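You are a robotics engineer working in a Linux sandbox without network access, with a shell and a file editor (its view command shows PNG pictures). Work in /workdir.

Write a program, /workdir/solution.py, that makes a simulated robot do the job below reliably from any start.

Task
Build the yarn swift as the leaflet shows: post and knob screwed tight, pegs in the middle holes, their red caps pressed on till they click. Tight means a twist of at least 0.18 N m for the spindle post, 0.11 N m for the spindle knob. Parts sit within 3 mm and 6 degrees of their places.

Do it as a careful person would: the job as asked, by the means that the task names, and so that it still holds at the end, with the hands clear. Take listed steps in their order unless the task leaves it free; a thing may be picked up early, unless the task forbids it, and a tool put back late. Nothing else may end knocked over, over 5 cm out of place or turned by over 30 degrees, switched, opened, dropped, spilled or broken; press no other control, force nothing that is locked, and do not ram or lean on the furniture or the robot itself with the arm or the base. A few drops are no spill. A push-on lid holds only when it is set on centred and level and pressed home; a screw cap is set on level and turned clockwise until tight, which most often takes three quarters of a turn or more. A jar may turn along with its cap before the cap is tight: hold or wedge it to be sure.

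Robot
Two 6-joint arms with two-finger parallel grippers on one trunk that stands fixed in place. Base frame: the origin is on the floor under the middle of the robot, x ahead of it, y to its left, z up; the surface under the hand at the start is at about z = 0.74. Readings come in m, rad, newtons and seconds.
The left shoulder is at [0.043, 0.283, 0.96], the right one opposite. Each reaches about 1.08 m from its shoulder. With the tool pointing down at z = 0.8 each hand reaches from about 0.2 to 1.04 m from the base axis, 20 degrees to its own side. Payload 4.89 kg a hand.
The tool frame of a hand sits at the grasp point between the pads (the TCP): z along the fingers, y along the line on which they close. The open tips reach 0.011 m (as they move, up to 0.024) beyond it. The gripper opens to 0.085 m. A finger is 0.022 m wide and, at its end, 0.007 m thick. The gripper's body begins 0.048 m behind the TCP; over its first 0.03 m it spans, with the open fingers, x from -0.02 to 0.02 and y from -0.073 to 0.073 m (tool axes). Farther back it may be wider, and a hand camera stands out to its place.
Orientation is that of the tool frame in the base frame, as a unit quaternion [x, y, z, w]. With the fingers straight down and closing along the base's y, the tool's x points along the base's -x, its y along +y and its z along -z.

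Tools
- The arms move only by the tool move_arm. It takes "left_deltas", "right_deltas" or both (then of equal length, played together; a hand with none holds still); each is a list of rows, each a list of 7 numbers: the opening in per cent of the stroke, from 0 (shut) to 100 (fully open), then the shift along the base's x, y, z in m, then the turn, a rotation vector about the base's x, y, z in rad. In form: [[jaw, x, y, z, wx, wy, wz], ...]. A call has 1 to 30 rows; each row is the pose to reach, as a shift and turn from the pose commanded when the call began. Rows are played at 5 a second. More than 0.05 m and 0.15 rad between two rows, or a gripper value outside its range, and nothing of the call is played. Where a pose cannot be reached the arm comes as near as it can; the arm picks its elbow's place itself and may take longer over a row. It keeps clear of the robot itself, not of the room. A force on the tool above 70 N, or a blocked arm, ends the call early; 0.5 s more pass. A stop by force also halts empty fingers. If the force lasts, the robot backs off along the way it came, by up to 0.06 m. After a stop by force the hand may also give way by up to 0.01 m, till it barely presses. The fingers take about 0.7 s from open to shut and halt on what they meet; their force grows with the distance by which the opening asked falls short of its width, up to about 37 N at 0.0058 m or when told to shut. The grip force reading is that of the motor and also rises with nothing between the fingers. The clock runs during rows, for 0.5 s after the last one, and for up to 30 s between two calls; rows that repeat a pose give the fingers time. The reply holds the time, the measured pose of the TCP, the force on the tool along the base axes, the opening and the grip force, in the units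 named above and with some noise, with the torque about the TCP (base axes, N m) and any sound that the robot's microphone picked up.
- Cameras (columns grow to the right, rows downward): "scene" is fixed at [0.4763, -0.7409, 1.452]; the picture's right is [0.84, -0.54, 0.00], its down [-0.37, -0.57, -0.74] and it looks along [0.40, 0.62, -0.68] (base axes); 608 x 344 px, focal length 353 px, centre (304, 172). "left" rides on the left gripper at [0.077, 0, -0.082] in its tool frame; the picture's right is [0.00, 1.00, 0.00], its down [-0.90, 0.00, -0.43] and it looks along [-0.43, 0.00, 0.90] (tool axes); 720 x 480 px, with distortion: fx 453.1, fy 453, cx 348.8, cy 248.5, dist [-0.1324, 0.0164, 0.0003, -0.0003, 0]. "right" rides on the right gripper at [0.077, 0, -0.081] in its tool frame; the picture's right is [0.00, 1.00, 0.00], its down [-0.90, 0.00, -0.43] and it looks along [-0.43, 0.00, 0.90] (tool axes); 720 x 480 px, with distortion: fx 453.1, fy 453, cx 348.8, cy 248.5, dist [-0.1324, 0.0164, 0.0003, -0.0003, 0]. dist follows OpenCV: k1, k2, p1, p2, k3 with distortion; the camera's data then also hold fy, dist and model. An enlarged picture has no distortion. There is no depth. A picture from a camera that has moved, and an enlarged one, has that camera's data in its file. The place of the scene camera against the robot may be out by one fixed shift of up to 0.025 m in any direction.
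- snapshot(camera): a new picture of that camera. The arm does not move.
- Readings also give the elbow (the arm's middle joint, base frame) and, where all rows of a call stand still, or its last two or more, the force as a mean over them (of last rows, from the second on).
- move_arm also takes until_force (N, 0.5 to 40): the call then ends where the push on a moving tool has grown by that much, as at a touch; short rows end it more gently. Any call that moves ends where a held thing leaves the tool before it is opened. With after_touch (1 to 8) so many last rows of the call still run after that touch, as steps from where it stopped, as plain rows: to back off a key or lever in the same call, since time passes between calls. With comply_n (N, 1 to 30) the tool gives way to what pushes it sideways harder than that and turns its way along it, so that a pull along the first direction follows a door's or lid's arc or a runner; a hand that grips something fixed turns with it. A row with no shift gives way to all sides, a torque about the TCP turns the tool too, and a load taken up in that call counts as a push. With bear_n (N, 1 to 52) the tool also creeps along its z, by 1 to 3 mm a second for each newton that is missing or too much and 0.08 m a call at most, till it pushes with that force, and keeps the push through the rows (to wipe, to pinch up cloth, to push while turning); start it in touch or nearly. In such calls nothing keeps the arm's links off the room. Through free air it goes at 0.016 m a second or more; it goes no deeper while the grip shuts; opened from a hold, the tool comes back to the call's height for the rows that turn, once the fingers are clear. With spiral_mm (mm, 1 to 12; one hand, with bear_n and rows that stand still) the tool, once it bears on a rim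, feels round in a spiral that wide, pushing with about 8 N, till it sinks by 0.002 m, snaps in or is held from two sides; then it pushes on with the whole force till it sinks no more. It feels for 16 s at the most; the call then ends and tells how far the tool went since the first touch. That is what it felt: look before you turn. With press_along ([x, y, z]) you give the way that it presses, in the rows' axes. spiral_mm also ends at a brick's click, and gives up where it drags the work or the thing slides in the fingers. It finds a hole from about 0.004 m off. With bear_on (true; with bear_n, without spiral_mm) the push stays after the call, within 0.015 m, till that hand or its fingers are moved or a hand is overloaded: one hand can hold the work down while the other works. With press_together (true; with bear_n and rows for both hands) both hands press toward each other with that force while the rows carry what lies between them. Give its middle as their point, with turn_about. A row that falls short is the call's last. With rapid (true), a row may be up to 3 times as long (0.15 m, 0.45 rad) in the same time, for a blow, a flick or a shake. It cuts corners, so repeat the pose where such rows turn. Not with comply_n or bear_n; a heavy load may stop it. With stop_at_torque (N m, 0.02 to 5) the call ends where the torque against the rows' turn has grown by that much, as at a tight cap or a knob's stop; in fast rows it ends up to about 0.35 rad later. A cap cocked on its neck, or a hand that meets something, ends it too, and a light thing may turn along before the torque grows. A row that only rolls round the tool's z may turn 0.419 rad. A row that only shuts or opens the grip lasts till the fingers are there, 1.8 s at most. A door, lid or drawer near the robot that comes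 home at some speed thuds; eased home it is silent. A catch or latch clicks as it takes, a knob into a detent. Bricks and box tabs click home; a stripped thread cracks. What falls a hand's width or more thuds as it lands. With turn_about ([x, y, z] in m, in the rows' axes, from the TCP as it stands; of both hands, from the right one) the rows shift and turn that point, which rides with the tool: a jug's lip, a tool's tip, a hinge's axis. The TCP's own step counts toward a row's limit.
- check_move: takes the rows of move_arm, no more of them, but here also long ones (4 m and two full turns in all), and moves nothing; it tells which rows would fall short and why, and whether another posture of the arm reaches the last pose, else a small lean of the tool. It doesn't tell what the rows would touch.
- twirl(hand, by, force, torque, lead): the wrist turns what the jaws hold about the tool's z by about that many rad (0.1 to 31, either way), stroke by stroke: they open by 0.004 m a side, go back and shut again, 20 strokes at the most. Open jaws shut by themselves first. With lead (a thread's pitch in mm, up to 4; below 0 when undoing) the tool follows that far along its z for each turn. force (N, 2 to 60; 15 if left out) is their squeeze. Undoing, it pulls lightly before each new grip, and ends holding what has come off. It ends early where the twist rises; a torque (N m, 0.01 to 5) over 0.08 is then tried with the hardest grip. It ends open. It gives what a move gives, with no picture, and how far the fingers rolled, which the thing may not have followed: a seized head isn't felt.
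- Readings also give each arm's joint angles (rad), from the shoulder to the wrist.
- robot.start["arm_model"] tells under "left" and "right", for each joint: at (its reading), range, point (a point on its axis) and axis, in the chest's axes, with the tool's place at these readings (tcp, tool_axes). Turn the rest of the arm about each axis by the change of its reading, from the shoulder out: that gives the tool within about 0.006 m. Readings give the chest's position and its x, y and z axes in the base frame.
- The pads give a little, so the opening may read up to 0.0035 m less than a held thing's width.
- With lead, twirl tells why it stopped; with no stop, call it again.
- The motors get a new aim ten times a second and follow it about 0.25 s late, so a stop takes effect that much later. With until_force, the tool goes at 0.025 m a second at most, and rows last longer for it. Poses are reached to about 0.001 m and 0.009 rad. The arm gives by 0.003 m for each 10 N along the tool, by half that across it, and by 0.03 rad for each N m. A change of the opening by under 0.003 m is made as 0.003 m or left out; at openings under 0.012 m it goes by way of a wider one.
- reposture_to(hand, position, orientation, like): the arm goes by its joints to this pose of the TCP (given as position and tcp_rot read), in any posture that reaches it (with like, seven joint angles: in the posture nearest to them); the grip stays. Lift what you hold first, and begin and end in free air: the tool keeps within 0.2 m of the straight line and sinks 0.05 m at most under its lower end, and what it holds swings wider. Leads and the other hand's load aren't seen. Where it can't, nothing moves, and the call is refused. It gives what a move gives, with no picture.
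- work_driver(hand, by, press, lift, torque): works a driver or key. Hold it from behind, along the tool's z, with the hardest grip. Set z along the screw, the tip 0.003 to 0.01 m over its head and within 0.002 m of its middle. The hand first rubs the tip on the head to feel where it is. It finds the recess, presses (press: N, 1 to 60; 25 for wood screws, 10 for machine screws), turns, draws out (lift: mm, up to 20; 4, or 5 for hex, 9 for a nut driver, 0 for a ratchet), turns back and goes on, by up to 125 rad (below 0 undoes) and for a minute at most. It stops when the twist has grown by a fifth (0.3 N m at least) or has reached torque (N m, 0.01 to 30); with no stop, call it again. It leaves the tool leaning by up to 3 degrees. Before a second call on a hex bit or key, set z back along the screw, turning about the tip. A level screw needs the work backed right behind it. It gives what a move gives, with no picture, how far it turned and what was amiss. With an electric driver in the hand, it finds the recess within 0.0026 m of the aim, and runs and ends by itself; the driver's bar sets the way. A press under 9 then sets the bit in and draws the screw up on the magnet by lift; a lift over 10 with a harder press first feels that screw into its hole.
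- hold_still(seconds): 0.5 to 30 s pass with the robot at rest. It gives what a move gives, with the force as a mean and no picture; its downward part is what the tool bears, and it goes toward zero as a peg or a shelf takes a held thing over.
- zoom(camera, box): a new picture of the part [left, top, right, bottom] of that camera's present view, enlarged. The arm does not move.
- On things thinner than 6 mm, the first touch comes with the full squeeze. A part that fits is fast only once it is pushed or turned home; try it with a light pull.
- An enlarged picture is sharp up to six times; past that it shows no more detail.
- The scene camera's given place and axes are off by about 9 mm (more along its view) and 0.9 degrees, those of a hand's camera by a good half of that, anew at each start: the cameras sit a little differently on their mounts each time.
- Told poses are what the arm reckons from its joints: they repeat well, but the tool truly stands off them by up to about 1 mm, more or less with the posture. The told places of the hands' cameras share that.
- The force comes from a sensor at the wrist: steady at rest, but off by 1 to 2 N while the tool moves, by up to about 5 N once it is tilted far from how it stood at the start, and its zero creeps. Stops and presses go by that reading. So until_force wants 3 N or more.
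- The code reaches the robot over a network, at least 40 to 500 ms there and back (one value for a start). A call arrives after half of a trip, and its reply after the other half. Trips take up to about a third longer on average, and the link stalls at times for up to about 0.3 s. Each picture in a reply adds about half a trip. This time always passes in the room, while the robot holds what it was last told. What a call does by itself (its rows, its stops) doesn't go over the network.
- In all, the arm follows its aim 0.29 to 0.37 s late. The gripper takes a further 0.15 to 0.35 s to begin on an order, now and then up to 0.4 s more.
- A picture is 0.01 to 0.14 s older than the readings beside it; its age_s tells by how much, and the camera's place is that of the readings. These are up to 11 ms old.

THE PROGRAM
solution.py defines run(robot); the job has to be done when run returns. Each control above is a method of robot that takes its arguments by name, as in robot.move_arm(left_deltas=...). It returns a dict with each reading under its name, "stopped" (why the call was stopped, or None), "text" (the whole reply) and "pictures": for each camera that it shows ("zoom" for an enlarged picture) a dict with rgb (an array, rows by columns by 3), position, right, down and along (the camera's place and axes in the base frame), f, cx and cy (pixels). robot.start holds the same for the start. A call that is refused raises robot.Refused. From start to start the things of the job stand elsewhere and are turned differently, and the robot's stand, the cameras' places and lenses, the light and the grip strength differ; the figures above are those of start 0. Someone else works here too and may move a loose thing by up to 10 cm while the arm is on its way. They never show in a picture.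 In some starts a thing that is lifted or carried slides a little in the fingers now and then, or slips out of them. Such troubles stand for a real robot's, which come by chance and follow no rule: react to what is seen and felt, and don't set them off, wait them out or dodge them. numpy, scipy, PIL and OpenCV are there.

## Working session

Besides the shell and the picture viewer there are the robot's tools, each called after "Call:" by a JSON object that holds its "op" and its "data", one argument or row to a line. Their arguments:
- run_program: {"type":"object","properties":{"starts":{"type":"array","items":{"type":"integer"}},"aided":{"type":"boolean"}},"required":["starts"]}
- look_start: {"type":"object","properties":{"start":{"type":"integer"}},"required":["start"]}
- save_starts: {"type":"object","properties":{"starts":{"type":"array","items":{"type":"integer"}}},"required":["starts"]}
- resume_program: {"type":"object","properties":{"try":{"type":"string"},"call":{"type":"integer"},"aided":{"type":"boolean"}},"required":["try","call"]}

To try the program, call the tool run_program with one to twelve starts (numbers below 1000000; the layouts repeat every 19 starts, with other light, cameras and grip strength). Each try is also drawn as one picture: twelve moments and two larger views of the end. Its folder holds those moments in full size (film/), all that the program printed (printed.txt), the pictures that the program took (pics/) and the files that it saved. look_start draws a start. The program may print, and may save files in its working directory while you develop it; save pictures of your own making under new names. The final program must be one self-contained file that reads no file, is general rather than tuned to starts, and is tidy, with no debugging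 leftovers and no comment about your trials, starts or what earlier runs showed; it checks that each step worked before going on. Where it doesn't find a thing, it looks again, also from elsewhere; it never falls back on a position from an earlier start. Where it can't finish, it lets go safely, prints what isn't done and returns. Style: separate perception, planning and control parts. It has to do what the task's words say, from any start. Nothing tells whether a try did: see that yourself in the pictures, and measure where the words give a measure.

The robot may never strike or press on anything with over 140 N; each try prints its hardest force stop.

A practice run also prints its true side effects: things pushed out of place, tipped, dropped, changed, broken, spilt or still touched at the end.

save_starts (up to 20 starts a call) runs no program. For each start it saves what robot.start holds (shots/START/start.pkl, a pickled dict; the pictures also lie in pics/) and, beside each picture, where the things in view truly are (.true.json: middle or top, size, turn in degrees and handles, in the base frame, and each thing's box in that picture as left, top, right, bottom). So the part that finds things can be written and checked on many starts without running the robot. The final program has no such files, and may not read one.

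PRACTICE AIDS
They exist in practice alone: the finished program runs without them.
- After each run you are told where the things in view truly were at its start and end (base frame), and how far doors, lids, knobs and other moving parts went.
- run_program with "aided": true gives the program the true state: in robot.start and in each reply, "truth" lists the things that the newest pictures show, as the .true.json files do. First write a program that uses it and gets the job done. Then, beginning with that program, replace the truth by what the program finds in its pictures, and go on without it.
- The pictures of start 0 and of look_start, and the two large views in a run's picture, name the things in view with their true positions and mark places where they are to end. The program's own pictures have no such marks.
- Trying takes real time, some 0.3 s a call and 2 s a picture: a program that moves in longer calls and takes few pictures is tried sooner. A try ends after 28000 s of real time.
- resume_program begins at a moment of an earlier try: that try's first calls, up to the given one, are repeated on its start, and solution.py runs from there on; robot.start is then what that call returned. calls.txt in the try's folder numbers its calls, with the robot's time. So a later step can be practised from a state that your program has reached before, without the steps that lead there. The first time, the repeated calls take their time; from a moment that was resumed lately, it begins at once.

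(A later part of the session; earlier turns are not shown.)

```bash
cd /workdir && cat src/a_model.py
```

```text
"""Build a yarn swift with two arms.

The file has five parts: the model of the parts and of the gripper, perception, planning,
control, and the job itself.  Lengths are in metres, angles in radians, forces in newtons.
A pose is a 4 x 4 matrix; a part's origin is the middle of its underside, with z up.
"""
import functools
import itertools
from dataclasses import dataclass, field, replace

import cv2
import numpy as np
from scipy.optimize import least_squares
from scipy.spatial.transform import Rotation

# ======================================================================================
# Model
# ======================================================================================

MM = 0.001
UP = np.array([0.0, 0.0, 1.0])
TABLE_Z = 0.74


class Trouble(Exception):
    """A step did not go as planned."""


def turn(axis, angle):
    return Rotation.from_rotvec(np.asarray(axis, float) * angle).as_matrix()


def pose(position=(0, 0, 0), rotation=np.eye(3)):
    matrix = np.eye(4)
    matrix[:3, :3], matrix[:3, 3] = rotation, position
    return matrix


def upright(x, y, z=TABLE_Z, yaw=0.0):
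    return pose((x, y, z), turn(UP, yaw))


def shifted(frame, offset):
    return pose(frame[:3, 3] + offset, frame[:3, :3])


def inverse(frame):
    return pose(-frame[:3, 3] @ frame[:3, :3], frame[:3, :3].T)


def change_between(start, end):
    """The shift and the rotation vector that take one pose to another."""
    return np.concatenate([end[:3, 3] - start[:3, 3], Rotation.from_matrix(end[:3, :3] @ start[:3, :3].T).as_rotvec()])


def changed(frame, change):
    return pose(frame[:3, 3] + change[:3], Rotation.from_rotvec(change[3:]).as_matrix() @ frame[:3, :3])


def to_world(frame, points):
    return np.asarray(points) @ frame[:3, :3].T + frame[:3, 3]


def to_local(frame, points):
    return (np.asarray(points) - frame[:3, 3]) @ frame[:3, :3]


def yaw_of(frame):
    return np.arctan2(frame[1, 0], frame[0, 0])


def heading(angle):
    return np.array([np.cos(angle), np.sin(angle), 0.0])


def wrap(angle, period=2 * np.pi):
    return (angle + period / 2) % period - period / 2


def flat_distance(a, b):
    return float(np.linalg.norm(a[:2, 3] - b[:2, 3]))


@dataclass
class Solid:
    """A box, or a cylinder about its own z, given by its middle and its half sizes."""
    frame: np.ndarray
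    half: np.ndarray
    round: bool = False

    def placed(self, frame):
        return Solid(frame @ self.frame, self.half, self.round)

    def distance(self, points):
        local = np.abs(to_local(self.frame, points))
        if self.round:
            local = np.stack([np.hypot(local[..., 0], local[..., 1]), local[..., 2]], -1)
        out = local - (self.half[1:] if self.round else self.half)
        return np.linalg.norm(np.maximum(out, 0), axis=-1) + np.minimum(out.max(-1), 0)

    def hides(self, eye, points, margin):
        """Tell for each point whether the solid, grown by margin, lies between it and the eye."""
        start = to_local(self.frame, eye)
        ray = to_local(self.frame, points) - start + 1e-12
        half = self.half + margin
        a, b = (-half - start) / ray, (half - start) / ray
        near, far = np.minimum(a, b), np.maximum(a, b)
        if self.round:
            square = (ray[..., :2] ** 2).sum(-1)
            middle = -(ray[..., :2] @ start[:2]) / square
            spread = np.sqrt(np.maximum(middle ** 2 - (start[:2] @ start[:2] - half[0] ** 2) / square, 0))
            near[..., :2], far[..., :2] = (middle - spread)[..., None], (middle + spread)[..., None]
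        return np.maximum(near.max(-1), 0) < np.minimum(far.min(-1), 1)

    def spheres(self):
        """Spheres that fill the solid and points on its edges, as rows of x, y, z and radius."""
        radius = self.half.min()
        counts = np.ceil(2 * (self.half - radius) / max(radius, 8 * MM)).astype(int) + 1
        centres = np.array(list(itertools.product(*map(np.linspace, radius - self.half, self.half - radius, counts))))
        if self.round:
            centres = centres[np.hypot(*centres[:, :2].T) <= self.half[0] - radius + MM]
            edges = np.array([heading(angle) * self.half[0] + UP * end * self.half[2]
                              for angle in np.arange(10) * np.pi / 5 for end in (-1, 1)])
        else:
            counts = np.ceil(2 * self.half / 0.014).astype(int) + 1
            edges = np.array(list(itertools.product(*map(np.linspace, -self.half, self.half, counts))))
            edges = edges[np.isclose(abs(edges), self.half).sum(1) >= 2]
        radii = np.concatenate([np.full(len(centres), radius), np.zeros(len(edges))])
        return np.column_stack([to_world(self.frame, np.vstack([centres, edges])), radii])


def box(low, high):
    low, high = np.array(low, float), np.array(high, float)
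    return Solid(pose((low + high) / 2), np.abs(high - low) / 2)


def cylinder(radius, bottom, top):
    return Solid(pose((0, 0, (bottom + top) / 2)), np.array([radius, radius, (top - bottom) / 2]), True)


@dataclass
class Shape:
    """What a part fills, and the edges by which it shows in a picture."""
    solids: list
    lines: list = field(default_factory=list)       # straight edges: pairs of points
    rims: list = field(default_factory=list)        # level circles: x, z, radius
    profiles: list = field(default_factory=list)    # turned surfaces: radius and z, from below


def prism_lines(outline, width):
    corners = [[np.array([x, side * width / 2, z]) for x, z in outline] for side in (-1, 1)]
    lines = [(ring[i - 1], ring[i]) for ring in corners for i in range(len(ring))]
    return lines + list(zip(*corners))


def block_shape(length, width, height):
    outline = [(-length / 2, 0), (length / 2, 0), (length / 2, height), (-length / 2, height)]
    return Shape([box((-length / 2, -width / 2, 0), (length / 2, width / 2, height))], prism_lines(outline, width))


def bar_shape(size, notch_up, rims):
    length, width, height, notch = size
    end, gap, side = length / 2, notch / 2, width / 2
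    back, face = (0, height) if notch_up else (height, 0)
    outline = [(-end, back), (end, back), (end, face), (gap, face), (gap, height / 2),
               (-gap, height / 2), (-gap, face), (-end, face)]
    solids = [box((-end, -side, 0), (-gap, side, height)), box((gap, -side, 0), (end, side, height)),
              box((-end, -side, back), (end, side, height / 2))]
    return Shape(solids, prism_lines(outline, width), rims)


def turned_shape(profiles, cylinders, rims=()):
    """All arguments are in millimetres."""
    return Shape([cylinder(*np.multiply(c, MM)) for c in cylinders],
                 rims=[(0, z * MM, radius * MM) for radius, z in rims],
                 profiles=[np.array(profile) * MM for profile in profiles])


def joined(turned, other):
    return Shape(turned.solids + other.solids, other.lines, other.rims, turned.profiles)


BASE_SIZE = BASE_LENGTH, BASE_WIDTH, BASE_HEIGHT, BASE_NOTCH = 0.260, 0.040, 0.022, 0.0412
ARM_SIZE = ARM_LENGTH, ARM_WIDTH, ARM_HEIGHT, ARM_NOTCH = 0.400, 0.032, 0.018, 0.0328
BARS = {"lower base": BASE_SIZE, "upper base": BASE_SIZE, "lower arm": ARM_SIZE, "upper arm": ARM_SIZE}
PEG_HOLES = (0.10, 0.14, 0.18)
RACK_SIZE, RACK_PITCH = (0.180, 0.034, 0.020), 0.050
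HOLDER_SEAT, CAP_HEIGHT = 0.015, 0.0215
TWISTS = {"post": 0.18, "knob": 0.11}       # in N m: what counts as tight

ARM_HOLES = [(side * x, ARM_HEIGHT, 5 * MM) for side in (-1, 1) for x in PEG_HOLES]
STUD = turned_shape([[(3, 11), (3, 31), (2, 32)]], [(3, 11, 32)])
SHAPES = {
    "lower base": joined(STUD, bar_shape(BASE_SIZE, True, [])),
    "upper base": bar_shape(BASE_SIZE, False, [(0, BASE_HEIGHT, 3.5 * MM)]),
    "lower arm": bar_shape(ARM_SIZE, True, ARM_HOLES + [(0, ARM_HEIGHT / 2, 4.4 * MM)]),
    "upper arm": bar_shape(ARM_SIZE, False, ARM_HOLES + [(0, ARM_HEIGHT, 4.4 * MM)]),
    "post": turned_shape([[(14, 0), (14, 39.3), (13.3, 40)], [(4, 40), (4, 75.5)], [(3, 75.5), (3, 84.2), (2.2, 85)]],
                         [(14, 0, 40), (4, 40, 75.5), (3, 75.5, 85)]),
    "washer": turned_shape([[(13.5, 0), (14, 0.5), (14, 2.5), (13.5, 3)]], [(14, 0, 3)], [(5.0, 3)]),
    "spacer": turned_shape([[(17.5, 0), (18, 0.5), (18, 9.5), (17.5, 10)]], [(18, 0, 10)], [(4.4, 10)]),
    "knob": turned_shape([[(9, 0), (9, 8)], [(14.3, 8), (15, 10), (15, 20.3), (13, 24)]], [(9, 0, 8), (15, 8, 24)]),
    "peg": turned_shape([[(4.7, -17), (4.7, 0)], [(7.5, 0), (7.5, 75)], [(3.5, 75), (3.5, 82), (2.5, 83)]],
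                        [(4.7, -17, 0), (7.5, 0, 75), (3.5, 75, 83)]),
    "cap": turned_shape([[(8.9, 0), (11.4, 4), (11.9, 8), (11.8, 12), (10.3, 16), (6.7, 19), (3.3, 20.8), (0.1, 21.5)]],
                        [(12, 0, 21.5)]),
    "rack": block_shape(*RACK_SIZE),
    "holder": block_shape(0.10, 0.034, 0.006),
}


@dataclass(eq=False)
class Part:
    """One thing on the table; its state is 'loose', 'held', 'built', 'fixed' or 'lost'."""
    kind: str
    frame: np.ndarray = None
    state: str = "lost"
    origin: np.ndarray = None       # where a hand last took it from

    def solids(self):
        return [solid.placed(self.frame) for solid in SHAPES[self.kind].solids]

    def settle(self, frame, state="loose"):
        self.frame, self.state = frame, "lost" if frame is None else state


@dataclass(eq=False)
class Seat:
    """Where a part belongs in the swift."""
    kind: str
    place: np.ndarray       # in the frame of the base, or of the arms for what turns with them
    entry: float            # how far above that place the part first meets the swift
    turns: bool = False
    part: Part = None


HOLE_PLACES = [PEG_HOLES[1] * heading(i * np.pi / 2) for i in range(4)]


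def leaflet_steps():
    """The steps of the leaflet in their order; a step is a list of seats for one kind of part."""
    def on_axis(kind, z, entry, yaw=0.0, turns=False):
        return [Seat(kind, upright(0, 0, z * MM, yaw), entry * MM, turns)]

    def on_arms(kind, z, entry):
        return [Seat(kind, pose(hole + UP * z * MM), entry * MM, True) for hole in HOLE_PLACES]

    return [on_axis("lower base", 0, 0), on_axis("upper base", 0, 22, np.pi / 2), on_axis("post", 22, 10),
            on_axis("washer", 62, 45), on_axis("spacer", 65, 42),
            on_axis("lower arm", 75, 32, 0, True), on_axis("upper arm", 75, 23, np.pi / 2, True),
            on_axis("washer", 93, 14), on_axis("knob", 97.5, 9.5), on_arms("peg", 93, 17), on_arms("cap", 168, 8)]


def rack_seats(rack):
    return [rack @ pose(((i - 1.5) * RACK_PITCH, 0, RACK_SIZE[2])) for i in range(4)]


def lying(kind, x, y, yaw):
    """The pose of a turned part on its side, with the middle of its body at x, y."""
    body = max(SHAPES[kind].solids, key=lambda solid: solid.half[0])
    rotation = turn(UP, yaw) @ turn((0, 1, 0), np.pi / 2)
    return pose(np.array([x, y, TABLE_Z + body.half[0]]) - rotation @ body.frame[:3, 3], rotation)


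class Scene:
    """What is known of the table and of the swift so far."""

    def __init__(self):
        self.steps = leaflet_steps()
        self.seats = [seat for step in self.steps for seat in step]
        self.parts = [Part(kind) for kind in [seat.kind for seat in self.seats] + ["rack", "holder"]]
        self.leaflet, self.table_edge = None, 0.5
        self.base = self.rotor = None       # the frames of the swift's foot and of its arms

    def all_of(self, kind):
        return [part for part in self.parts if part.kind == kind]

    def one(self, kind):
        return self.all_of(kind)[0]

    def in_state(self, state):
        return [part for part in self.parts if part.state == state]

    def solids(self, without=()):
        solids = [] if self.leaflet is None else [self.leaflet]
        for part in self.parts:
            if part.state not in ("lost", "held") and part not in without:
                solids += part.solids()
        return solids

    def occupied(self, frame):
        """Tell whether some part rests at the place of this pose."""
        return any(flat_distance(part.frame, frame) < 0.01 for part in self.in_state("loose") + self.in_state("built"))

    def open_seats(self):
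        """The free seats of the first step that is not done."""
        steps = ([seat for seat in step if seat.part is None] for step in self.steps)
        return next((seats for seats in steps if seats), [])

    def built(self, turns):
        return [seat for seat in self.seats if seat.part is not None and seat.turns == turns]

    def place_of(self, seat):
        return (self.rotor if seat.turns else self.base) @ seat.place

    def move_swift(self, base, rotor):
        self.base, self.rotor = base, rotor
        for seat in self.built(False) + self.built(True):
            seat.part.frame = self.place_of(seat)

    def fill(self, seat, part):
        seat.part = part
        part.settle(self.place_of(seat), "built")

    def vacate(self, seat):
        seat.part.state, seat.part = "lost", None


JAW_STROKE = 0.085
FINGER_HALF_WIDTH = 0.011


def finger_reach(opening):
    """How far the finger tips stand out beyond the tool point."""
    return float(np.interp(opening, [0, 0.015, 0.029, 0.047, 0.066, 0.085],
                           [0.0242, 0.0243, 0.0237, 0.0215, 0.0175, 0.011]))


def finger_solids(opening):
    """The fingers and their linkage in the tool frame."""
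    tip, inner = finger_reach(opening), opening / 2
    knuckle = np.interp(opening, [0.0, 0.047, 0.085], [0.064, 0.068, 0.075])
    solids = []
    for side in (-1, 1):
        solids += [box((-0.011, side * inner, tip - 0.038), (0.011, side * (inner + 0.008), tip)),
                   box((-0.011, side * inner, tip - 0.038), (0.011, side * (inner + 0.015), tip - 0.006)),
                   box((-0.018, side * inner, tip - 0.070), (0.018, side * (inner + 0.032), tip - 0.040)),
                   box((-0.015, side * 0.02, -0.092), (0.015, side * knuckle, -0.052))]
    return solids


HAND_BODY = [box((-0.018, -0.035, -0.10), (0.018, 0.035, -0.048)),      # palm
             cylinder(0.039, -0.18, -0.098),
             box((0.063, -0.016, -0.116), (0.099, 0.016, -0.082)),      # camera
             box((0.035, -0.008, -0.126), (0.070, 0.008, -0.104)),      # its bracket
             box((-0.057, -0.019, -0.121), (-0.030, 0.019, -0.082))]    # plug housing
```

```bash
cd /workdir && sed -n 1,330p src/b_perception.py
```

```text
# ======================================================================================
# Perception
# ======================================================================================

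OFF_TABLE, TABLE, RED, BRASS, DARK_WOOD, LIGHT_WOOD, WHITE, GREY, OTHER = range(9)


class View:
    """One picture with its camera; mount corrects the camera's told place and axes."""

    def __init__(self, picture, mount=np.zeros(6), fingers=()):
        self.rgb = picture["rgb"]
        self.fingers = list(fingers)
        self.focal = np.array([picture["f"], picture.get("fy", picture["f"])])
        self.centre = np.array([picture["cx"], picture["cy"]])
        self.size = np.array(self.rgb.shape[1::-1])
        self.lens = np.zeros(5) if picture.get("dist") is None else np.array(picture["dist"])
        left, _, right = np.linalg.svd(np.column_stack([picture[k] for k in ("right", "down", "along")]))
        self.told = pose(picture["position"], left @ right)
        self.mount_on(mount)
        self._tensors, self._materials = {}, None

    def mount_on(self, mount):
        self.frame = self.told @ pose(mount[:3], Rotation.from_rotvec(mount[3:6]).as_matrix())
        self.eye = self.frame[:3, 3]

    def project(self, points):
        local = to_local(self.frame, points)
        depth = np.maximum(local[..., 2], 0.01)
        x, y = np.clip(local[..., 0] / depth, -1.4, 1.4), np.clip(local[..., 1] / depth, -1.4, 1.4)
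        k1, k2, p1, p2, k3 = self.lens
        r2 = x * x + y * y
        gain = 1 + r2 * (k1 + r2 * (k2 + r2 * k3))
        bent = np.stack([x * gain + 2 * p1 * x * y + p2 * (r2 + 2 * x * x),
                         y * gain + 2 * p2 * x * y + p1 * (r2 + 2 * y * y)], -1)
        return bent * self.focal + self.centre

    def pixels_per_metre(self, points):
        return self.focal[0] / np.maximum(to_local(self.frame, points)[..., 2], 0.01)

    def sees(self, points, solids=(), margin=-0.4 * MM, finger_margin=2 * MM):
        pixels = self.project(points)
        seen = ((pixels > 4) & (pixels < self.size - 5)).all(-1) & (to_local(self.frame, points)[..., 2] > 0.03)
        for solid, grown in [(s, finger_margin) for s in self.fingers] + [(s, margin) for s in solids]:
            seen[seen] = ~solid.hides(self.eye, points[seen], grown)
        return seen

    def colours(self, blur):
        """Redness, blueness and brightness, as logarithms: light and shade only shift them."""
        logs = np.log(cv2.GaussianBlur(self.rgb.astype(np.float32), (0, 0), blur) + 8)
        return np.dstack([logs[..., 0] - logs[..., 1], logs[..., 2] - logs[..., 1], logs[..., 1]])

    def edge_strength(self, pixels, normals, blur=1.0):
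        """How fast the colour changes along the normals, scaled to the height of a step."""
        blur = max(1.0, round(float(blur) * 2) / 2)
        if blur not in self._tensors:
            colours = self.colours(blur) * np.float32([2.0, 1.3, 0.6])
            dx, dy = (cv2.Sobel(colours, cv2.CV_32F, i, 1 - i) * (blur + 1) / 4 for i in (1, 0))
            self._tensors[blur] = np.dstack([(dx * dx).sum(2), (dx * dy).sum(2), (dy * dy).sum(2)])
        pixels = pixels.astype(np.float32)
        tensor = cv2.remap(self._tensors[blur], pixels[..., 0], pixels[..., 1], cv2.INTER_LINEAR)
        nx, ny = normals[:, :1], normals[:, 1:]
        across = tensor[..., 0] * nx * nx + 2 * tensor[..., 1] * nx * ny + tensor[..., 2] * ny * ny
        along = tensor[..., 0] + tensor[..., 2] - across
        return np.sqrt(np.maximum(across - along, 0))

    def materials(self):
        """Label each pixel by its colour against the table's; only the table top is labelled."""
        if self._materials is None:
            colours = self.colours(0.8)
            green = (colours[..., 0] + colours[..., 1] < -0.22) & (colours[..., 1] < -0.05) & (colours[..., 0] < 0)
            labels = np.full(green.shape, OFF_TABLE, np.uint8)
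            if green.mean() > 0.03:
                labels[:] = OTHER
                red, blue, light = np.moveaxis(colours - np.median(colours[green], 0), -1, 0)
                labels[(red > 0.11) & (light > -0.15)] = LIGHT_WOOD
                labels[(red > 0.1) & (red < 0.28) & (blue > 0.05) & (light <= -0.15)] = GREY
                labels[(red > 0.05) & (red < 0.26) & (blue > 0.13) & (light > 0.05)] = WHITE
                labels[(red > 0.33) & (red + blue > 0.2) & (light < 0.08)] = DARK_WOOD
                labels[(red > 0.25) & (blue < -0.45)] = BRASS
                labels[red > 0.68] = RED
                labels[(np.abs(red) < 0.1) & (np.abs(blue) < 0.12)] = TABLE
                labels[~convex_cover(labels == TABLE, 3000)] = OFF_TABLE
            self._materials = labels
        return self._materials


def convex_cover(mask, least_area):
    """The convex hull of all large patches of a mask."""
    opened = cv2.morphologyEx(mask.astype(np.uint8), cv2.MORPH_OPEN, np.ones((5, 5), np.uint8))
    contours, _ = cv2.findContours(opened, cv2.RETR_EXTERNAL, cv2.CHAIN_APPROX_SIMPLE)
    large = [contour for contour in contours if cv2.contourArea(contour) > least_area]
    cover = np.zeros(mask.shape, np.uint8)
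    if large:
        cv2.fillConvexPoly(cover, cv2.convexHull(np.concatenate(large)), 1)
    return cover > 0


# --------------------------------------------------------------------------------------
# Fitting a shape's edges to pictures
# --------------------------------------------------------------------------------------

def circle_samples(x, z, radius, spacing):
    angles = np.linspace(0, 2 * np.pi, int(np.clip(2 * np.pi * radius / spacing, 20, 64)), endpoint=False)
    outward = np.column_stack([np.cos(angles), np.sin(angles), np.zeros_like(angles)])
    return outward * radius + (x, 0, z), np.cross(UP, outward), outward


def line_samples(start, end, spacing):
    length = np.linalg.norm(end - start)
    count = int(np.ceil(length / spacing))
    shares = (np.arange(count) + 0.5) / count
    return start + shares[:, None] * (end - start), np.tile((end - start) / length, (count, 1))


def profile_samples(profile, eye, spacing):
    """The contour of a turned surface as it is seen from the eye."""
    closed = np.vstack([[0, profile[0, 1]], profile, [0, profile[-1, 1]]])
    steps = np.diff(closed, axis=0)
    normals = np.column_stack([steps[:, 1], -steps[:, 0]])
    samples = []
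    for i, (radius, z) in enumerate(profile):
        points, tangents, outward = circle_samples(0, z, radius, spacing)
        facing = [((eye - points) * (outward * n[0] + UP * n[1])).sum(1) > 0 for n in normals[i:i + 2]]
        samples.append((points[facing[0] != facing[1]], tangents[facing[0] != facing[1]]))
    for (r0, z0), (r1, z1), (out, up) in zip(profile, profile[1:], normals[1:]):
        cosine = (out * r0 + up * (z0 - eye[2])) / (out * np.hypot(*eye[:2]) + 1e-12)
        if abs(cosine) < 1 and z1 - z0 > 1.5 * MM:
            for side in (-1, 1):
                outward = heading(np.arctan2(eye[1], eye[0]) + side * np.arccos(cosine))
                samples.append(line_samples(outward * r0 + UP * z0, outward * r1 + UP * z1, spacing))
    return samples


def visible_edges(view, members, frame, obstacles):
    """Points on the visible edges of shapes that sit at fixed offsets from a frame.

    Gives the points in that frame, their pixels and the edges' normals in the picture.
    """
    own, points, tangents, owners = [], [], [], []
    for shape, offset in members:
        eye = to_local(frame @ offset, view.eye)
        spacing = max(1.2 * MM, 2.5 * np.linalg.norm(eye) / view.focal[0])
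        samples = [(-1, line_samples(start, end, 3 * spacing)) for start, end in shape.lines]
        samples += [(-1, circle_samples(*rim, spacing)) for rim in shape.rims]
        for i, profile in enumerate(shape.profiles):
            samples += [(len(own) + i, sample) for sample in profile_samples(profile, eye, spacing)]
        for owner, sample in samples:
            points.append(to_world(offset, sample[0]))
            tangents.append(sample[1] @ offset[:3, :3].T)
            owners.append(np.full(len(sample[0]), owner))
        own += [solid.placed(frame @ offset) for solid in shape.solids]
    points, tangents, owners = np.concatenate(points), np.concatenate(tangents), np.concatenate(owners)
    seen = view.sees(to_world(frame, points), obstacles)
    for i, solid in enumerate(own):
        seen &= (owners == i) | ~solid.hides(view.eye, to_world(frame, points), -0.3 * MM)
    points, tangents = points[seen], tangents[seen]
    pixels = view.project(to_world(frame, points))
    along = view.project(to_world(frame, points + tangents * MM)) - pixels
    normals = along[:, ::-1] * (1, -1) / (np.linalg.norm(along, axis=1, keepdims=True) + 1e-9)
    return points, pixels, normals


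EDGE_FLOOR = 0.07


def match_edges(view, pixels, normals, reach):
    """The offset in pixels of the best edge along each normal, and whether there is one."""
    steps = np.linspace(-1, 1, int(np.clip(4 * reach.max(), 9, 61)))
    offsets = reach[:, None] * steps
    strength = view.edge_strength(pixels[:, None] + normals[:, None] * offsets[..., None], normals,
                                  np.median(reach) / 8)
    peaks = (strength[:, 1:-1] >= strength[:, :-2]) & (strength[:, 1:-1] >= strength[:, 2:])
    merit = peaks * np.minimum(strength[:, 1:-1], 0.6) * np.exp(-0.7 * steps[1:-1] ** 2)
    rows, best = np.arange(len(pixels)), merit.argmax(1) + 1
    before, at, after = (strength[rows, best + k] for k in (-1, 0, 1))
    fraction = 0.5 * (before - after) / np.minimum(before - 2 * at + after, -1e-9)
    found = (merit.max(1) > 0) & (at > EDGE_FLOOR)
    return reach * (steps[best] + np.clip(fraction, -1, 1) * (steps[1] - steps[0])), found


@dataclass
class Fit:
    frame: np.ndarray
    support: float      # share of the visible edges that the pictures confirm
    count: int


def search_shift(views, members, frame, obstacles, directions, reach):
    """Shift a frame within a plane to where the pictures show its edges best; also give the score."""
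    steps = np.linspace(-reach, reach, 25)
    shifts = np.array(list(itertools.product(steps, steps))) @ directions
    total, count = np.zeros(len(shifts)), 1
    for view in views:
        points, _, normals = visible_edges(view, members, frame, obstacles)
        if len(points):
            thin = slice(None, None, len(points) // 250 + 1)
            world = to_world(frame, points[thin])
            blur = np.median(view.pixels_per_metre(world)) * reach / 20
            strength = view.edge_strength(view.project(world[:, None] + shifts), normals[thin], blur)
            total, count = total + np.minimum(strength, 0.35).sum(0), count + len(world)
    return shifted(frame, shifts[total.argmax()]), total.max() / count


def fit_shape(views, members, frame, spread, obstacles=(), axes=np.eye(3), search=0.0, reach=3 * MM):
    """Fit the pose of shapes to the edges in pictures.

    spread tells how unsure the pose is: three shifts and three turns, along the given axes.
    """
    spread, prior = np.array(spread, float), frame
    free = spread > 0
    if search:
        plane = axes.T[np.argsort(-spread[:3], kind="stable")[:2]]
        frame, _ = search_shift(views, members, frame, obstacles, plane, search)
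    basis = np.kron(np.eye(2), axes)[:, free]
    support, count = 0.0, 0
    for reach in (reach, reach * 0.7, reach * 0.5, 1.0 * MM, 0.7 * MM, 0.7 * MM):
        rows, errors, sizes, count = [], [], [], 0
        for view in views:
            points, pixels, normals = visible_edges(view, members, frame, obstacles)
            if len(points) < 3:
                continue
            world = to_world(frame, points)
            scale = view.pixels_per_metre(world)
            offsets, found = match_edges(view, pixels, normals, np.maximum(reach * scale, 2.0))
            slope = np.column_stack([((view.project(world + step) - pixels) * normals).sum(1) / 1e-4
                                     for step in np.eye(3) * 1e-4])
            rows.append(np.hstack([slope, np.cross(world - frame[:3, 3], slope)])[found] @ basis)
            errors.append(offsets[found])
            sizes.append(np.maximum(0.25 * reach * scale, 0.5)[found])
            count += len(points)
        if sum(map(len, errors)) < 8:
            return Fit(frame, 0.0, count)
        rows, errors, sizes = np.concatenate(rows), np.concatenate(errors), np.concatenate(sizes)
        moved = change_between(prior, frame) @ basis
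        stiffness = np.diag(spread[free] ** -2.0)
        step = np.zeros(free.sum())
        for _ in range(5):
            weights = min(1, 20 / len(errors)) / (sizes ** 2 + (errors - rows @ step) ** 2)
            weighted = rows.T * weights
            step = np.linalg.solve(weighted @ rows + stiffness, weighted @ errors - stiffness @ moved)
        frame = changed(frame, basis @ step)
        support = float((np.abs(errors - rows @ step) < 2.2 * sizes).sum() / count)
    return Fit(frame, support, count)


def fit_likeliest(views, members, guesses, directions, reach, spread, obstacles=(), axes=np.eye(3)):
    """Shift each guess to where it fits the pictures best, refine the likeliest and give the best fit."""
    scored = [search_shift(views, members, guess, obstacles, directions, reach) for guess in guesses]
    likeliest = sorted(scored, key=lambda pair: -pair[1])[:4]
    return max((fit_shape(views, members, frame, spread, obstacles, axes, reach=reach / 3) for frame, _ in likeliest),
               key=lambda fit: fit.support)


def alone(kind):
    return [(SHAPES[kind], np.eye(4))]


ON_TABLE = (5 * MM, 5 * MM, 0, 0, 0, 0.1)
LEVEL = np.eye(3)[:2]


# --------------------------------------------------------------------------------------
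# Searching the table
# --------------------------------------------------------------------------------------

class TopView:
    """The materials on a level plane over the table, pooled from several views."""
    CELL = 2.5 * MM

    def __init__(self, views, obstacles=(), z=TABLE_Z + 0.016, xs=(0.45, 1.35), ys=(-0.85, 0.9)):
        grid = np.meshgrid(np.arange(*xs, self.CELL), np.arange(*ys, self.CELL), [z], indexing="ij")
        self.points = np.stack(grid, -1)[:, :, 0]
        votes = np.zeros(self.points.shape[:2] + (OTHER + 1,), np.float32)
        for view in views:
            seen = view.sees(self.points, obstacles, 3 * MM, 6 * MM)
            pixels = np.rint(view.project(self.points[seen])).astype(int)
            rays = self.points[seen] - view.eye
            steepness = (rays[:, 2] / np.linalg.norm(rays, axis=1)) ** 4
            votes[(*np.nonzero(seen), view.materials()[pixels[:, 1], pixels[:, 0]])] += steepness
        self.seen = votes.sum(2) > 0
        self.shares = votes / np.maximum(votes.sum(2, keepdims=True), 1e-6)

    def erase(self, solids, margin):
        """Take known things out of the further search."""
        for solid in solids:
            level = self.points.copy()
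            level[..., 2] = solid.frame[2, 3]
            self.shares[solid.distance(level) < margin] = 0

    def best_place(self, materials, length, width, ring=8 * MM):
        """Where a patch of this size fills best and its surround least: score, x, y and yaw.

        Without a width the patch is a disc as wide as length.
        """
        filled = self.shares[..., list(materials)].sum(2)
        count = int(np.hypot(length, width or 0) / 2 / self.CELL + ring / self.CELL) + 2
        x, y = np.mgrid[-count:count + 1, -count:count + 1] * self.CELL
        best = (-1.0, 0.0, 0.0, 0.0)
        for yaw in np.arange(0, np.pi, width / length / 2) if width else [0.0]:
            along, across = x * np.cos(yaw) + y * np.sin(yaw), y * np.cos(yaw) - x * np.sin(yaw)
            out = np.maximum(abs(along) - length / 2, abs(across) - width / 2) if width else np.hypot(x, y) - length / 2
            inside, around = out < 0, (out > 3 * MM) & (out < 3 * MM + ring)
            kernel = inside / inside.sum() - around / around.sum()
            score = cv2.filter2D(filled, -1, kernel.astype(np.float32), borderType=cv2.BORDER_CONSTANT)
            cell = np.unravel_index(score.argmax(), score.shape)
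            best = max(best, (float(score[cell]), *self.points[cell][:2], yaw))
        return best


def find_table_edge(views):
    """The x of the table's front edge."""
    top = TopView(views, z=TABLE_Z, ys=(-0.4, 0.4))
    return float(top.points[np.argmax(top.shares[..., TABLE].mean(1) > 0.4), 0, 0])


def find_leaflet(views):
    """The leaflet as a slab that leans back from its lower edge, or None."""
    top = TopView(views, z=TABLE_Z, xs=(0.8, 1.3), ys=(-0.65, 0.65))
    covered = (top.seen & (top.shares[..., TABLE] < 0.5)).astype(np.uint8)
    broad = cv2.morphologyEx(covered, cv2.MORPH_OPEN, cv2.getStructuringElement(cv2.MORPH_ELLIPSE, (31, 31)))
    paper = convex_cover(covered & cv2.dilate(broad, np.ones((9, 9), np.uint8)), 2000)
    if not paper.any():
        return None
    contour = cv2.findContours(paper.astype(np.uint8), cv2.RETR_EXTERNAL, cv2.CHAIN_APPROX_NONE)[0][0]
    corners = cv2.approxPolyDP(contour, 4, True)[:, 0]
    corners = top.points[corners[:, 1], corners[:, 0]]
    sides = [(a, b) for a, b in zip(corners, np.roll(corners, 1, 0)) if abs(a[1] - b[1]) > max(abs(a[0] - b[0]), 0.15)]
```

```bash
cd /workdir && sed -n 331,624p src/b_perception.py
```

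```text
    if not sides:
        return None
    a, b = min(sides, key=lambda side: side[0][0] + side[1][0])
    half = np.linalg.norm(b - a) / 2 + 0.015
    yaw = wrap(np.arctan2(b[1] - a[1], b[0] - a[0]) - np.pi / 2, np.pi)
    return box((0, -half, -0.15), (0.2, half, 0.32)).placed(pose((a + b) / 2, turn(UP, yaw) @ turn((0, 1, 0), 0.4)))


def find_washers(views):
    """Rough poses of the two washers on their holder."""
    top = TopView(views)
    frames = []
    for _ in range(2):
        score, x, y, _ = top.best_place([BRASS], 0.028, None)
        if score > 0.2:
            frames.append(upright(x, y, TABLE_Z + HOLDER_SEAT))
            top.erase([cylinder(0.03, 0, 0.01).placed(frames[-1])], 0)
    return frames


def notch_evidence(views, kind, frame, obstacles):
    """How strongly edges run across the top of a bar where an open notch would have them."""
    _, width, height, notch = BARS[kind]
    marks = Shape([], [(np.array([x, -width / 3, height]), np.array([x, width / 3, height]))
                       for x in (-notch / 2, notch / 2)])
    strengths = [0.0]
    for view in views:
        points, pixels, normals = visible_edges(view, [(marks, np.eye(4))], frame, obstacles)
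        if len(points) >= 4:
            across = pixels[:, None] + normals[:, None] * np.arange(-2, 2.1, 0.5)[:, None]
            strengths.append(view.edge_strength(across, normals).max(1).mean())
    return max(strengths)


def find_bars(top, views, kinds, material, obstacles):
    """Find those of a pair of bars that are named in kinds: a dict of their poses."""
    if not kinds:
        return {}
    frames = []
    for _ in kinds:
        score, x, y, yaw = top.best_place(material, *BARS[kinds[0]][:2])
        if score > 0.35:
            frames.append(fit_shape(views, alone(kinds[0]), upright(x, y, yaw=yaw), ON_TABLE, obstacles, reach=8 * MM).frame)
            top.erase(Part(kinds[0], frames[-1]).solids(), 7 * MM)
    frames.sort(key=lambda frame: -notch_evidence(views, kinds[0], frame, obstacles))
    if len(frames) < len(kinds):
        return {}
    return {kind: fit_shape(views, alone(kind), frame, ON_TABLE, obstacles).frame for kind, frame in zip(kinds, frames)}


def find_rack(views, obstacles):
    """The pose of the peg rack, or None."""
    top = TopView(views, obstacles)
    score, x, y, yaw = top.best_place([GREY], *RACK_SIZE[:2])
    if score < 0.15:
        return None
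    members = alone("rack") + [(SHAPES["peg"], seat) for seat in rack_seats(np.eye(4))]
    return fit_shape(views, members, upright(x, y, yaw=yaw), (0.02, 0.01, 0, 0, 0, 0.1), obstacles, search=0.025, reach=5 * MM).frame


PALE = [LIGHT_WOOD, WHITE, GREY, OTHER]
SMALL_PARTS = {"cap": ([RED], 0.024, None), "washer": ([BRASS], 0.028, None), "knob": ([DARK_WOOD], 0.031, None),
               "spacer": ([WHITE], 0.036, None), "peg": (PALE, 0.085, 0.016), "post": (PALE, 0.036, None)}


def resting_poses(kind, x, y, yaw):
    """The ways in which a small part can rest at a place; yaw is the direction of a long one."""
    if kind == "peg":
        return [lying(kind, x, y, yaw + turned + off) for turned in (0, np.pi) for off in (-0.08, 0, 0.08)]
    poses = [upright(x, y)]
    if kind == "knob":
        poses.append(pose((x, y, TABLE_Z + 0.024), turn((1, 0, 0), np.pi)))
    if kind in ("post", "knob"):
        poses += [lying(kind, x, y, angle) for angle in np.arange(0, 2 * np.pi, np.pi / 18)]
    return poses


def find_small(top, views, kind, obstacles):
    """The pose of one more small part of this kind on the table, or None."""
    materials, length, width = SMALL_PARTS[kind]
    for _ in range(3):
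        score, x, y, yaw = top.best_place(materials, length, width)
        if score < 0.2:
            break
        guesses = resting_poses(kind, x, y, yaw)
        fit = fit_likeliest(views, alone(kind), guesses[:1], LEVEL, 0.012, ON_TABLE, obstacles)
        if len(guesses) > 1 and fit.support < 0.7:
            fit = fit_likeliest(views, alone(kind), guesses, LEVEL, 0.012, ON_TABLE, obstacles)
        note(" small", kind, score, fit.frame[:3, 3], fit.frame[2, 2], fit.support)
        if fit.support > 0.4:
            top.erase(Part(kind, fit.frame).solids(), 7 * MM)
            return fit.frame
        top.erase([cylinder(0.015, 0, 0.01).placed(upright(x, y))], 6 * MM)
    return None


# --------------------------------------------------------------------------------------
# Keeping the scene up to date
# --------------------------------------------------------------------------------------

def find_fixtures(scene, views, washers):
    """Enter the table, the leaflet, the washers on their holder and the pegs in their rack."""
    scene.table_edge, scene.leaflet = find_table_edge(views), find_leaflet(views)
    for part, frame in zip(scene.all_of("washer"), washers):
        part.settle(frame)
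    scene.one("holder").settle(upright(*(washers[0] + washers[1])[:2, 3] / 2), "fixed")
    rack = scene.one("rack")
    rack.settle(find_rack(views, scene.solids()), "fixed")
    for part, frame in zip(scene.all_of("peg"), [] if rack.frame is None else rack_seats(rack.frame)):
        part.settle(frame)


def shows(scene, views, kind, frame, without):
    """Fit a part near a pose; give the pose found, or None where the pictures speak against it."""
    fit = fit_shape(views, alone(kind), frame, ON_TABLE, scene.solids(without))
    note("  check", kind, (fit.frame - frame)[:3, 3] * 1000, fit.support, fit.count)
    if fit.count < 20:
        return frame
    return fit.frame if fit.support > 0.4 else None


def find_lost(scene, views):
    """Look for lost parts where they were last, then all over the table."""
    for part in scene.in_state("lost"):
        if part.origin is not None and not scene.occupied(part.origin):
            fit = fit_shape(views, alone(part.kind), part.origin, ON_TABLE, scene.solids())
            part.settle(fit.frame if fit.support > 0.6 else None)
    if not scene.in_state("lost"):
        return
    known = scene.solids()
    top = TopView(views, known)
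    for kinds, materials in ((list(BARS)[:2], [DARK_WOOD]), (list(BARS)[2:], [LIGHT_WOOD, WHITE])):
        lost = [kind for kind in kinds if scene.one(kind).state == "lost"]
        for kind, frame in find_bars(top, views, lost, materials, known).items():
            scene.one(kind).settle(frame)
    for kind in SMALL_PARTS:
        for part in scene.all_of(kind):
            if part.state == "lost":
                part.settle(find_small(top, views, kind, known))


def members_of(seats):
    return [(SHAPES[seat.kind], seat.place) for seat in seats]


def refit_swift(scene, views, load=()):
    """Follow small moves of the swift's foot and arms; tell whether the pictures agree with it."""
    agrees = True
    for turns in (False, True):
        seats = scene.built(turns)
        if not seats:
            scene.move_swift(scene.base, scene.base)
            continue
        frame = scene.rotor if turns else scene.base
        others = scene.solids([seat.part for seat in seats]) + list(load)
        spread = (MM, MM, 0, 0, 0, 0.1) if turns else ON_TABLE
        fit = fit_shape(views, members_of(seats), frame, spread, others, reach=4 * MM)
        note("swift", turns, (fit.frame - frame)[:3, 3] * 1000, wrap(yaw_of(fit.frame) - yaw_of(frame)), fit.support, fit.count)
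        if fit.support < 0.4 or fit.count < 100:
            agrees &= fit.count < 100
        elif turns:
            scene.move_swift(scene.base, fit.frame)
        else:
            scene.move_swift(fit.frame, shifted(scene.rotor, (fit.frame - frame)[:3, 3]))
    return agrees


def find_swift(scene, views):
    """Find the swift again after it was shoved or its arms have spun."""
    seats = scene.built(False)
    if len(seats) == 1:
        scene.vacate(seats[0])
        return
    others = scene.solids(scene.in_state("built"))
    _, x, y, yaw = TopView(views, others).best_place([DARK_WOOD], BASE_LENGTH, BASE_WIDTH)
    yaw = yaw_of(scene.base) + wrap(yaw - yaw_of(scene.base), np.pi / 2)
    base = fit_likeliest(views, members_of(seats[:2]), [scene.base, upright(x, y, yaw=yaw)], LEVEL, 0.015, ON_TABLE, others)
    rotor, arms = base.frame, scene.built(True)
    if arms:
        period = np.pi if len(arms) == 1 else np.pi / 2
        yaws = yaw_of(scene.rotor) + np.arange(-period / 2, period / 2, 0.03)
        guesses = [upright(*base.frame[:2, 3], yaw=yaw) for yaw in yaws]
        rotor = fit_likeliest(views, members_of(arms[:2]), guesses, LEVEL / 3, 0.009, (MM, MM, 0, 0, 0, 0.1), others).frame
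    scene.move_swift(base.frame, rotor)


def update_scene(scene, views):
    """Bring the scene up to date from wide pictures of the whole table."""
    if scene.built(False) and not refit_swift(scene, views):
        find_swift(scene, views)
    on_axis = [seat for seat in scene.seats if seat.part is not None and seat.kind not in ("peg", "cap")]
    on_arms = [seat for seat in scene.seats if seat.part is not None and seat.kind in ("peg", "cap")]
    for seat in on_arms or on_axis[-1:]:
        if shows(scene, views, seat.kind, seat.part.frame, [seat.part]) is None:
            scene.vacate(seat)
    for part in scene.in_state("loose"):
        frame = shows(scene, views, part.kind, part.frame, [part])
        if frame is None or flat_distance(frame, part.frame) > 2 * MM:
            part.settle(frame)
    find_lost(scene, views)


def locate_part(scene, views, part):
    """The pose of a part from close by, or None where it is not there."""
    others = scene.solids([part])
    fit = fit_shape(views, alone(part.kind), part.frame, ON_TABLE, others, search=6 * MM, reach=2 * MM)
    note("inspect", part.kind, (fit.frame - part.frame)[:3, 3] * 1000, fit.support, fit.count)
    return fit.frame if fit.support > 0.45 else None


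def locate_load(views, part, tool, pads):
    """The pose of a held part, which may have slid down or swung between the pads; None where it is not seen.

    One picture tells little of a small part's distance, so that is left alone while the part sits firm.
    """
    axes, long = tool[:3, :3], part.kind in BARS or part.kind in ("peg", "post")
    spread = (2 * MM, MM, 0, 0, 0.005 * long, 0.01)
    firm = fit_shape(views, alone(part.kind), part.frame, spread, axes=axes, reach=2 * MM)
    note("in hand", part.kind, change_between(part.frame, firm.frame) @ np.kron(np.eye(2), axes) * 1000, firm.support, firm.count)
    if firm.support > 0.7 and np.linalg.norm(change_between(part.frame, firm.frame)[:3]) < 1.3 * MM:
        return firm.frame
    swings = np.arange(-0.6, 0.61, 0.05) if long else np.arange(-0.3, 0.31, 0.15) * (part.kind != "cap")
    guesses = [pose(pads, turn(axes[:, 1], swing)) @ shifted(part.frame, -pads - 5 * MM * UP) for swing in swings]
    directions = np.array([UP, axes[:, 0] * (0.5 if long else 0.05)])
    spread = ((3 if long else 0.4) * MM, MM, 5 * MM, 0, 0.1 * (part.kind != "cap"), 0.01)
    slid = fit_likeliest(views, alone(part.kind), guesses, directions, 0.012, spread, axes=axes)
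    note("   SLID", change_between(part.frame, slid.frame) @ np.kron(np.eye(2), axes) * 1000, slid.support, slid.count)
    best = slid if slid.support > firm.support - 0.03 else firm
    return best.frame if best.support > 0.5 else None


def mouth_of(scene, seat):
    """The point at which a part first meets the swift."""
    return scene.place_of(seat)[:3, 3] + UP * (0 if seat.kind == "peg" else seat.entry - 5 * MM)


def locate_seat(scene, view, seat, load):
    """The pose that a part has to take, from a close picture of what it goes onto; None where that is not there."""
    place, spread = scene.place_of(seat), (2 * MM, 2 * MM, 0, 0, 0, 0)
    if seat.kind in ("upper base", "post"):
        target = scene.one("lower base")
    elif seat.kind == "peg":
        arms = [scene.one("lower arm"), scene.one("upper arm")]
        target = min(arms, key=lambda arm: abs(to_local(arm.frame, place[:3, 3])[1]))
        spread = (2 * MM, 2 * MM, MM, 0, 0, 0.01)
    elif seat.kind == "cap":
        target = min(scene.all_of("peg"), key=lambda peg: flat_distance(peg.frame, place))
        spread = (3 * MM, 3 * MM, MM, 0.02, 0.02, 0)
    else:
        target = scene.one("post")
    members = [(STUD if seat.kind == "post" else SHAPES[target.kind], inverse(place) @ target.frame)]
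    fit = fit_shape([view], members, place, spread, scene.solids([target]) + load, search=3 * MM, reach=1.5 * MM)
    note("seat", seat.kind, (fit.frame - place)[:3, 3] * 1000, fit.support, fit.count)
    return pose(fit.frame[:3, 3], place[:3, :3]) if fit.support > 0.4 else None


# --------------------------------------------------------------------------------------
# Calibrating a hand's camera
# --------------------------------------------------------------------------------------

def calibrate(views, washers, mount):
    """Find how a camera truly sits on its hand, from several views of the two washers.

    Gives the mount, the washers' poses and the share of their edges that agree with both.
    """
    values = np.concatenate([mount, *[frame[:3, 3] for frame in washers]])
    expected = np.concatenate([np.zeros(6), values[6:]])
    spread = np.array([6 * MM] * 3 + [0.01] * 3 + [0.02, 0.02, 0.001] * 2)
    support = 0.0
    for search, tolerance in ((12 * MM, 0.5 * MM), (3 * MM, 0.2 * MM), (0, 0.1 * MM)):
        matches, count = [], 1
        for view, i in itertools.product(views, (0, 1)):
            view.mount_on(values)
            frame = pose(values[6 + 3 * i:9 + 3 * i])
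            fit = fit_shape([view], alone("washer"), frame, (0.01, 0.01, 0, 0, 0, 0), search=search, reach=1.5 * MM)
            points, pixels, normals = visible_edges(view, alone("washer"), fit.frame, ())
            count += len(points)
            if fit.support > 0.4 and len(points) > 30:
                scale = view.pixels_per_metre(to_world(fit.frame, points))
                offsets, found = match_edges(view, pixels, normals, np.maximum(0.7 * MM * scale, 2.0))
                edges = pixels + normals * offsets[:, None]
                matches.append((view, i, points[found], edges[found], normals[found], scale[found]))

        def errors(values):
            rows = []
            for view, i, points, edges, normals, scale in matches:
                view.mount_on(values)
                pixels = view.project(points + values[6 + 3 * i:9 + 3 * i])
                rows.append(((edges - pixels) * normals).sum(1) / scale / tolerance)
            return np.concatenate(rows + [(values - expected) / spread])

        values = least_squares(errors, values, loss="soft_l1", x_scale=spread).x
        support = float((np.abs(errors(values)[:-12]) * tolerance < 0.5 * MM).sum() / count)
    return values[:6], [pose(values[6:9]), pose(values[9:12])], support
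```

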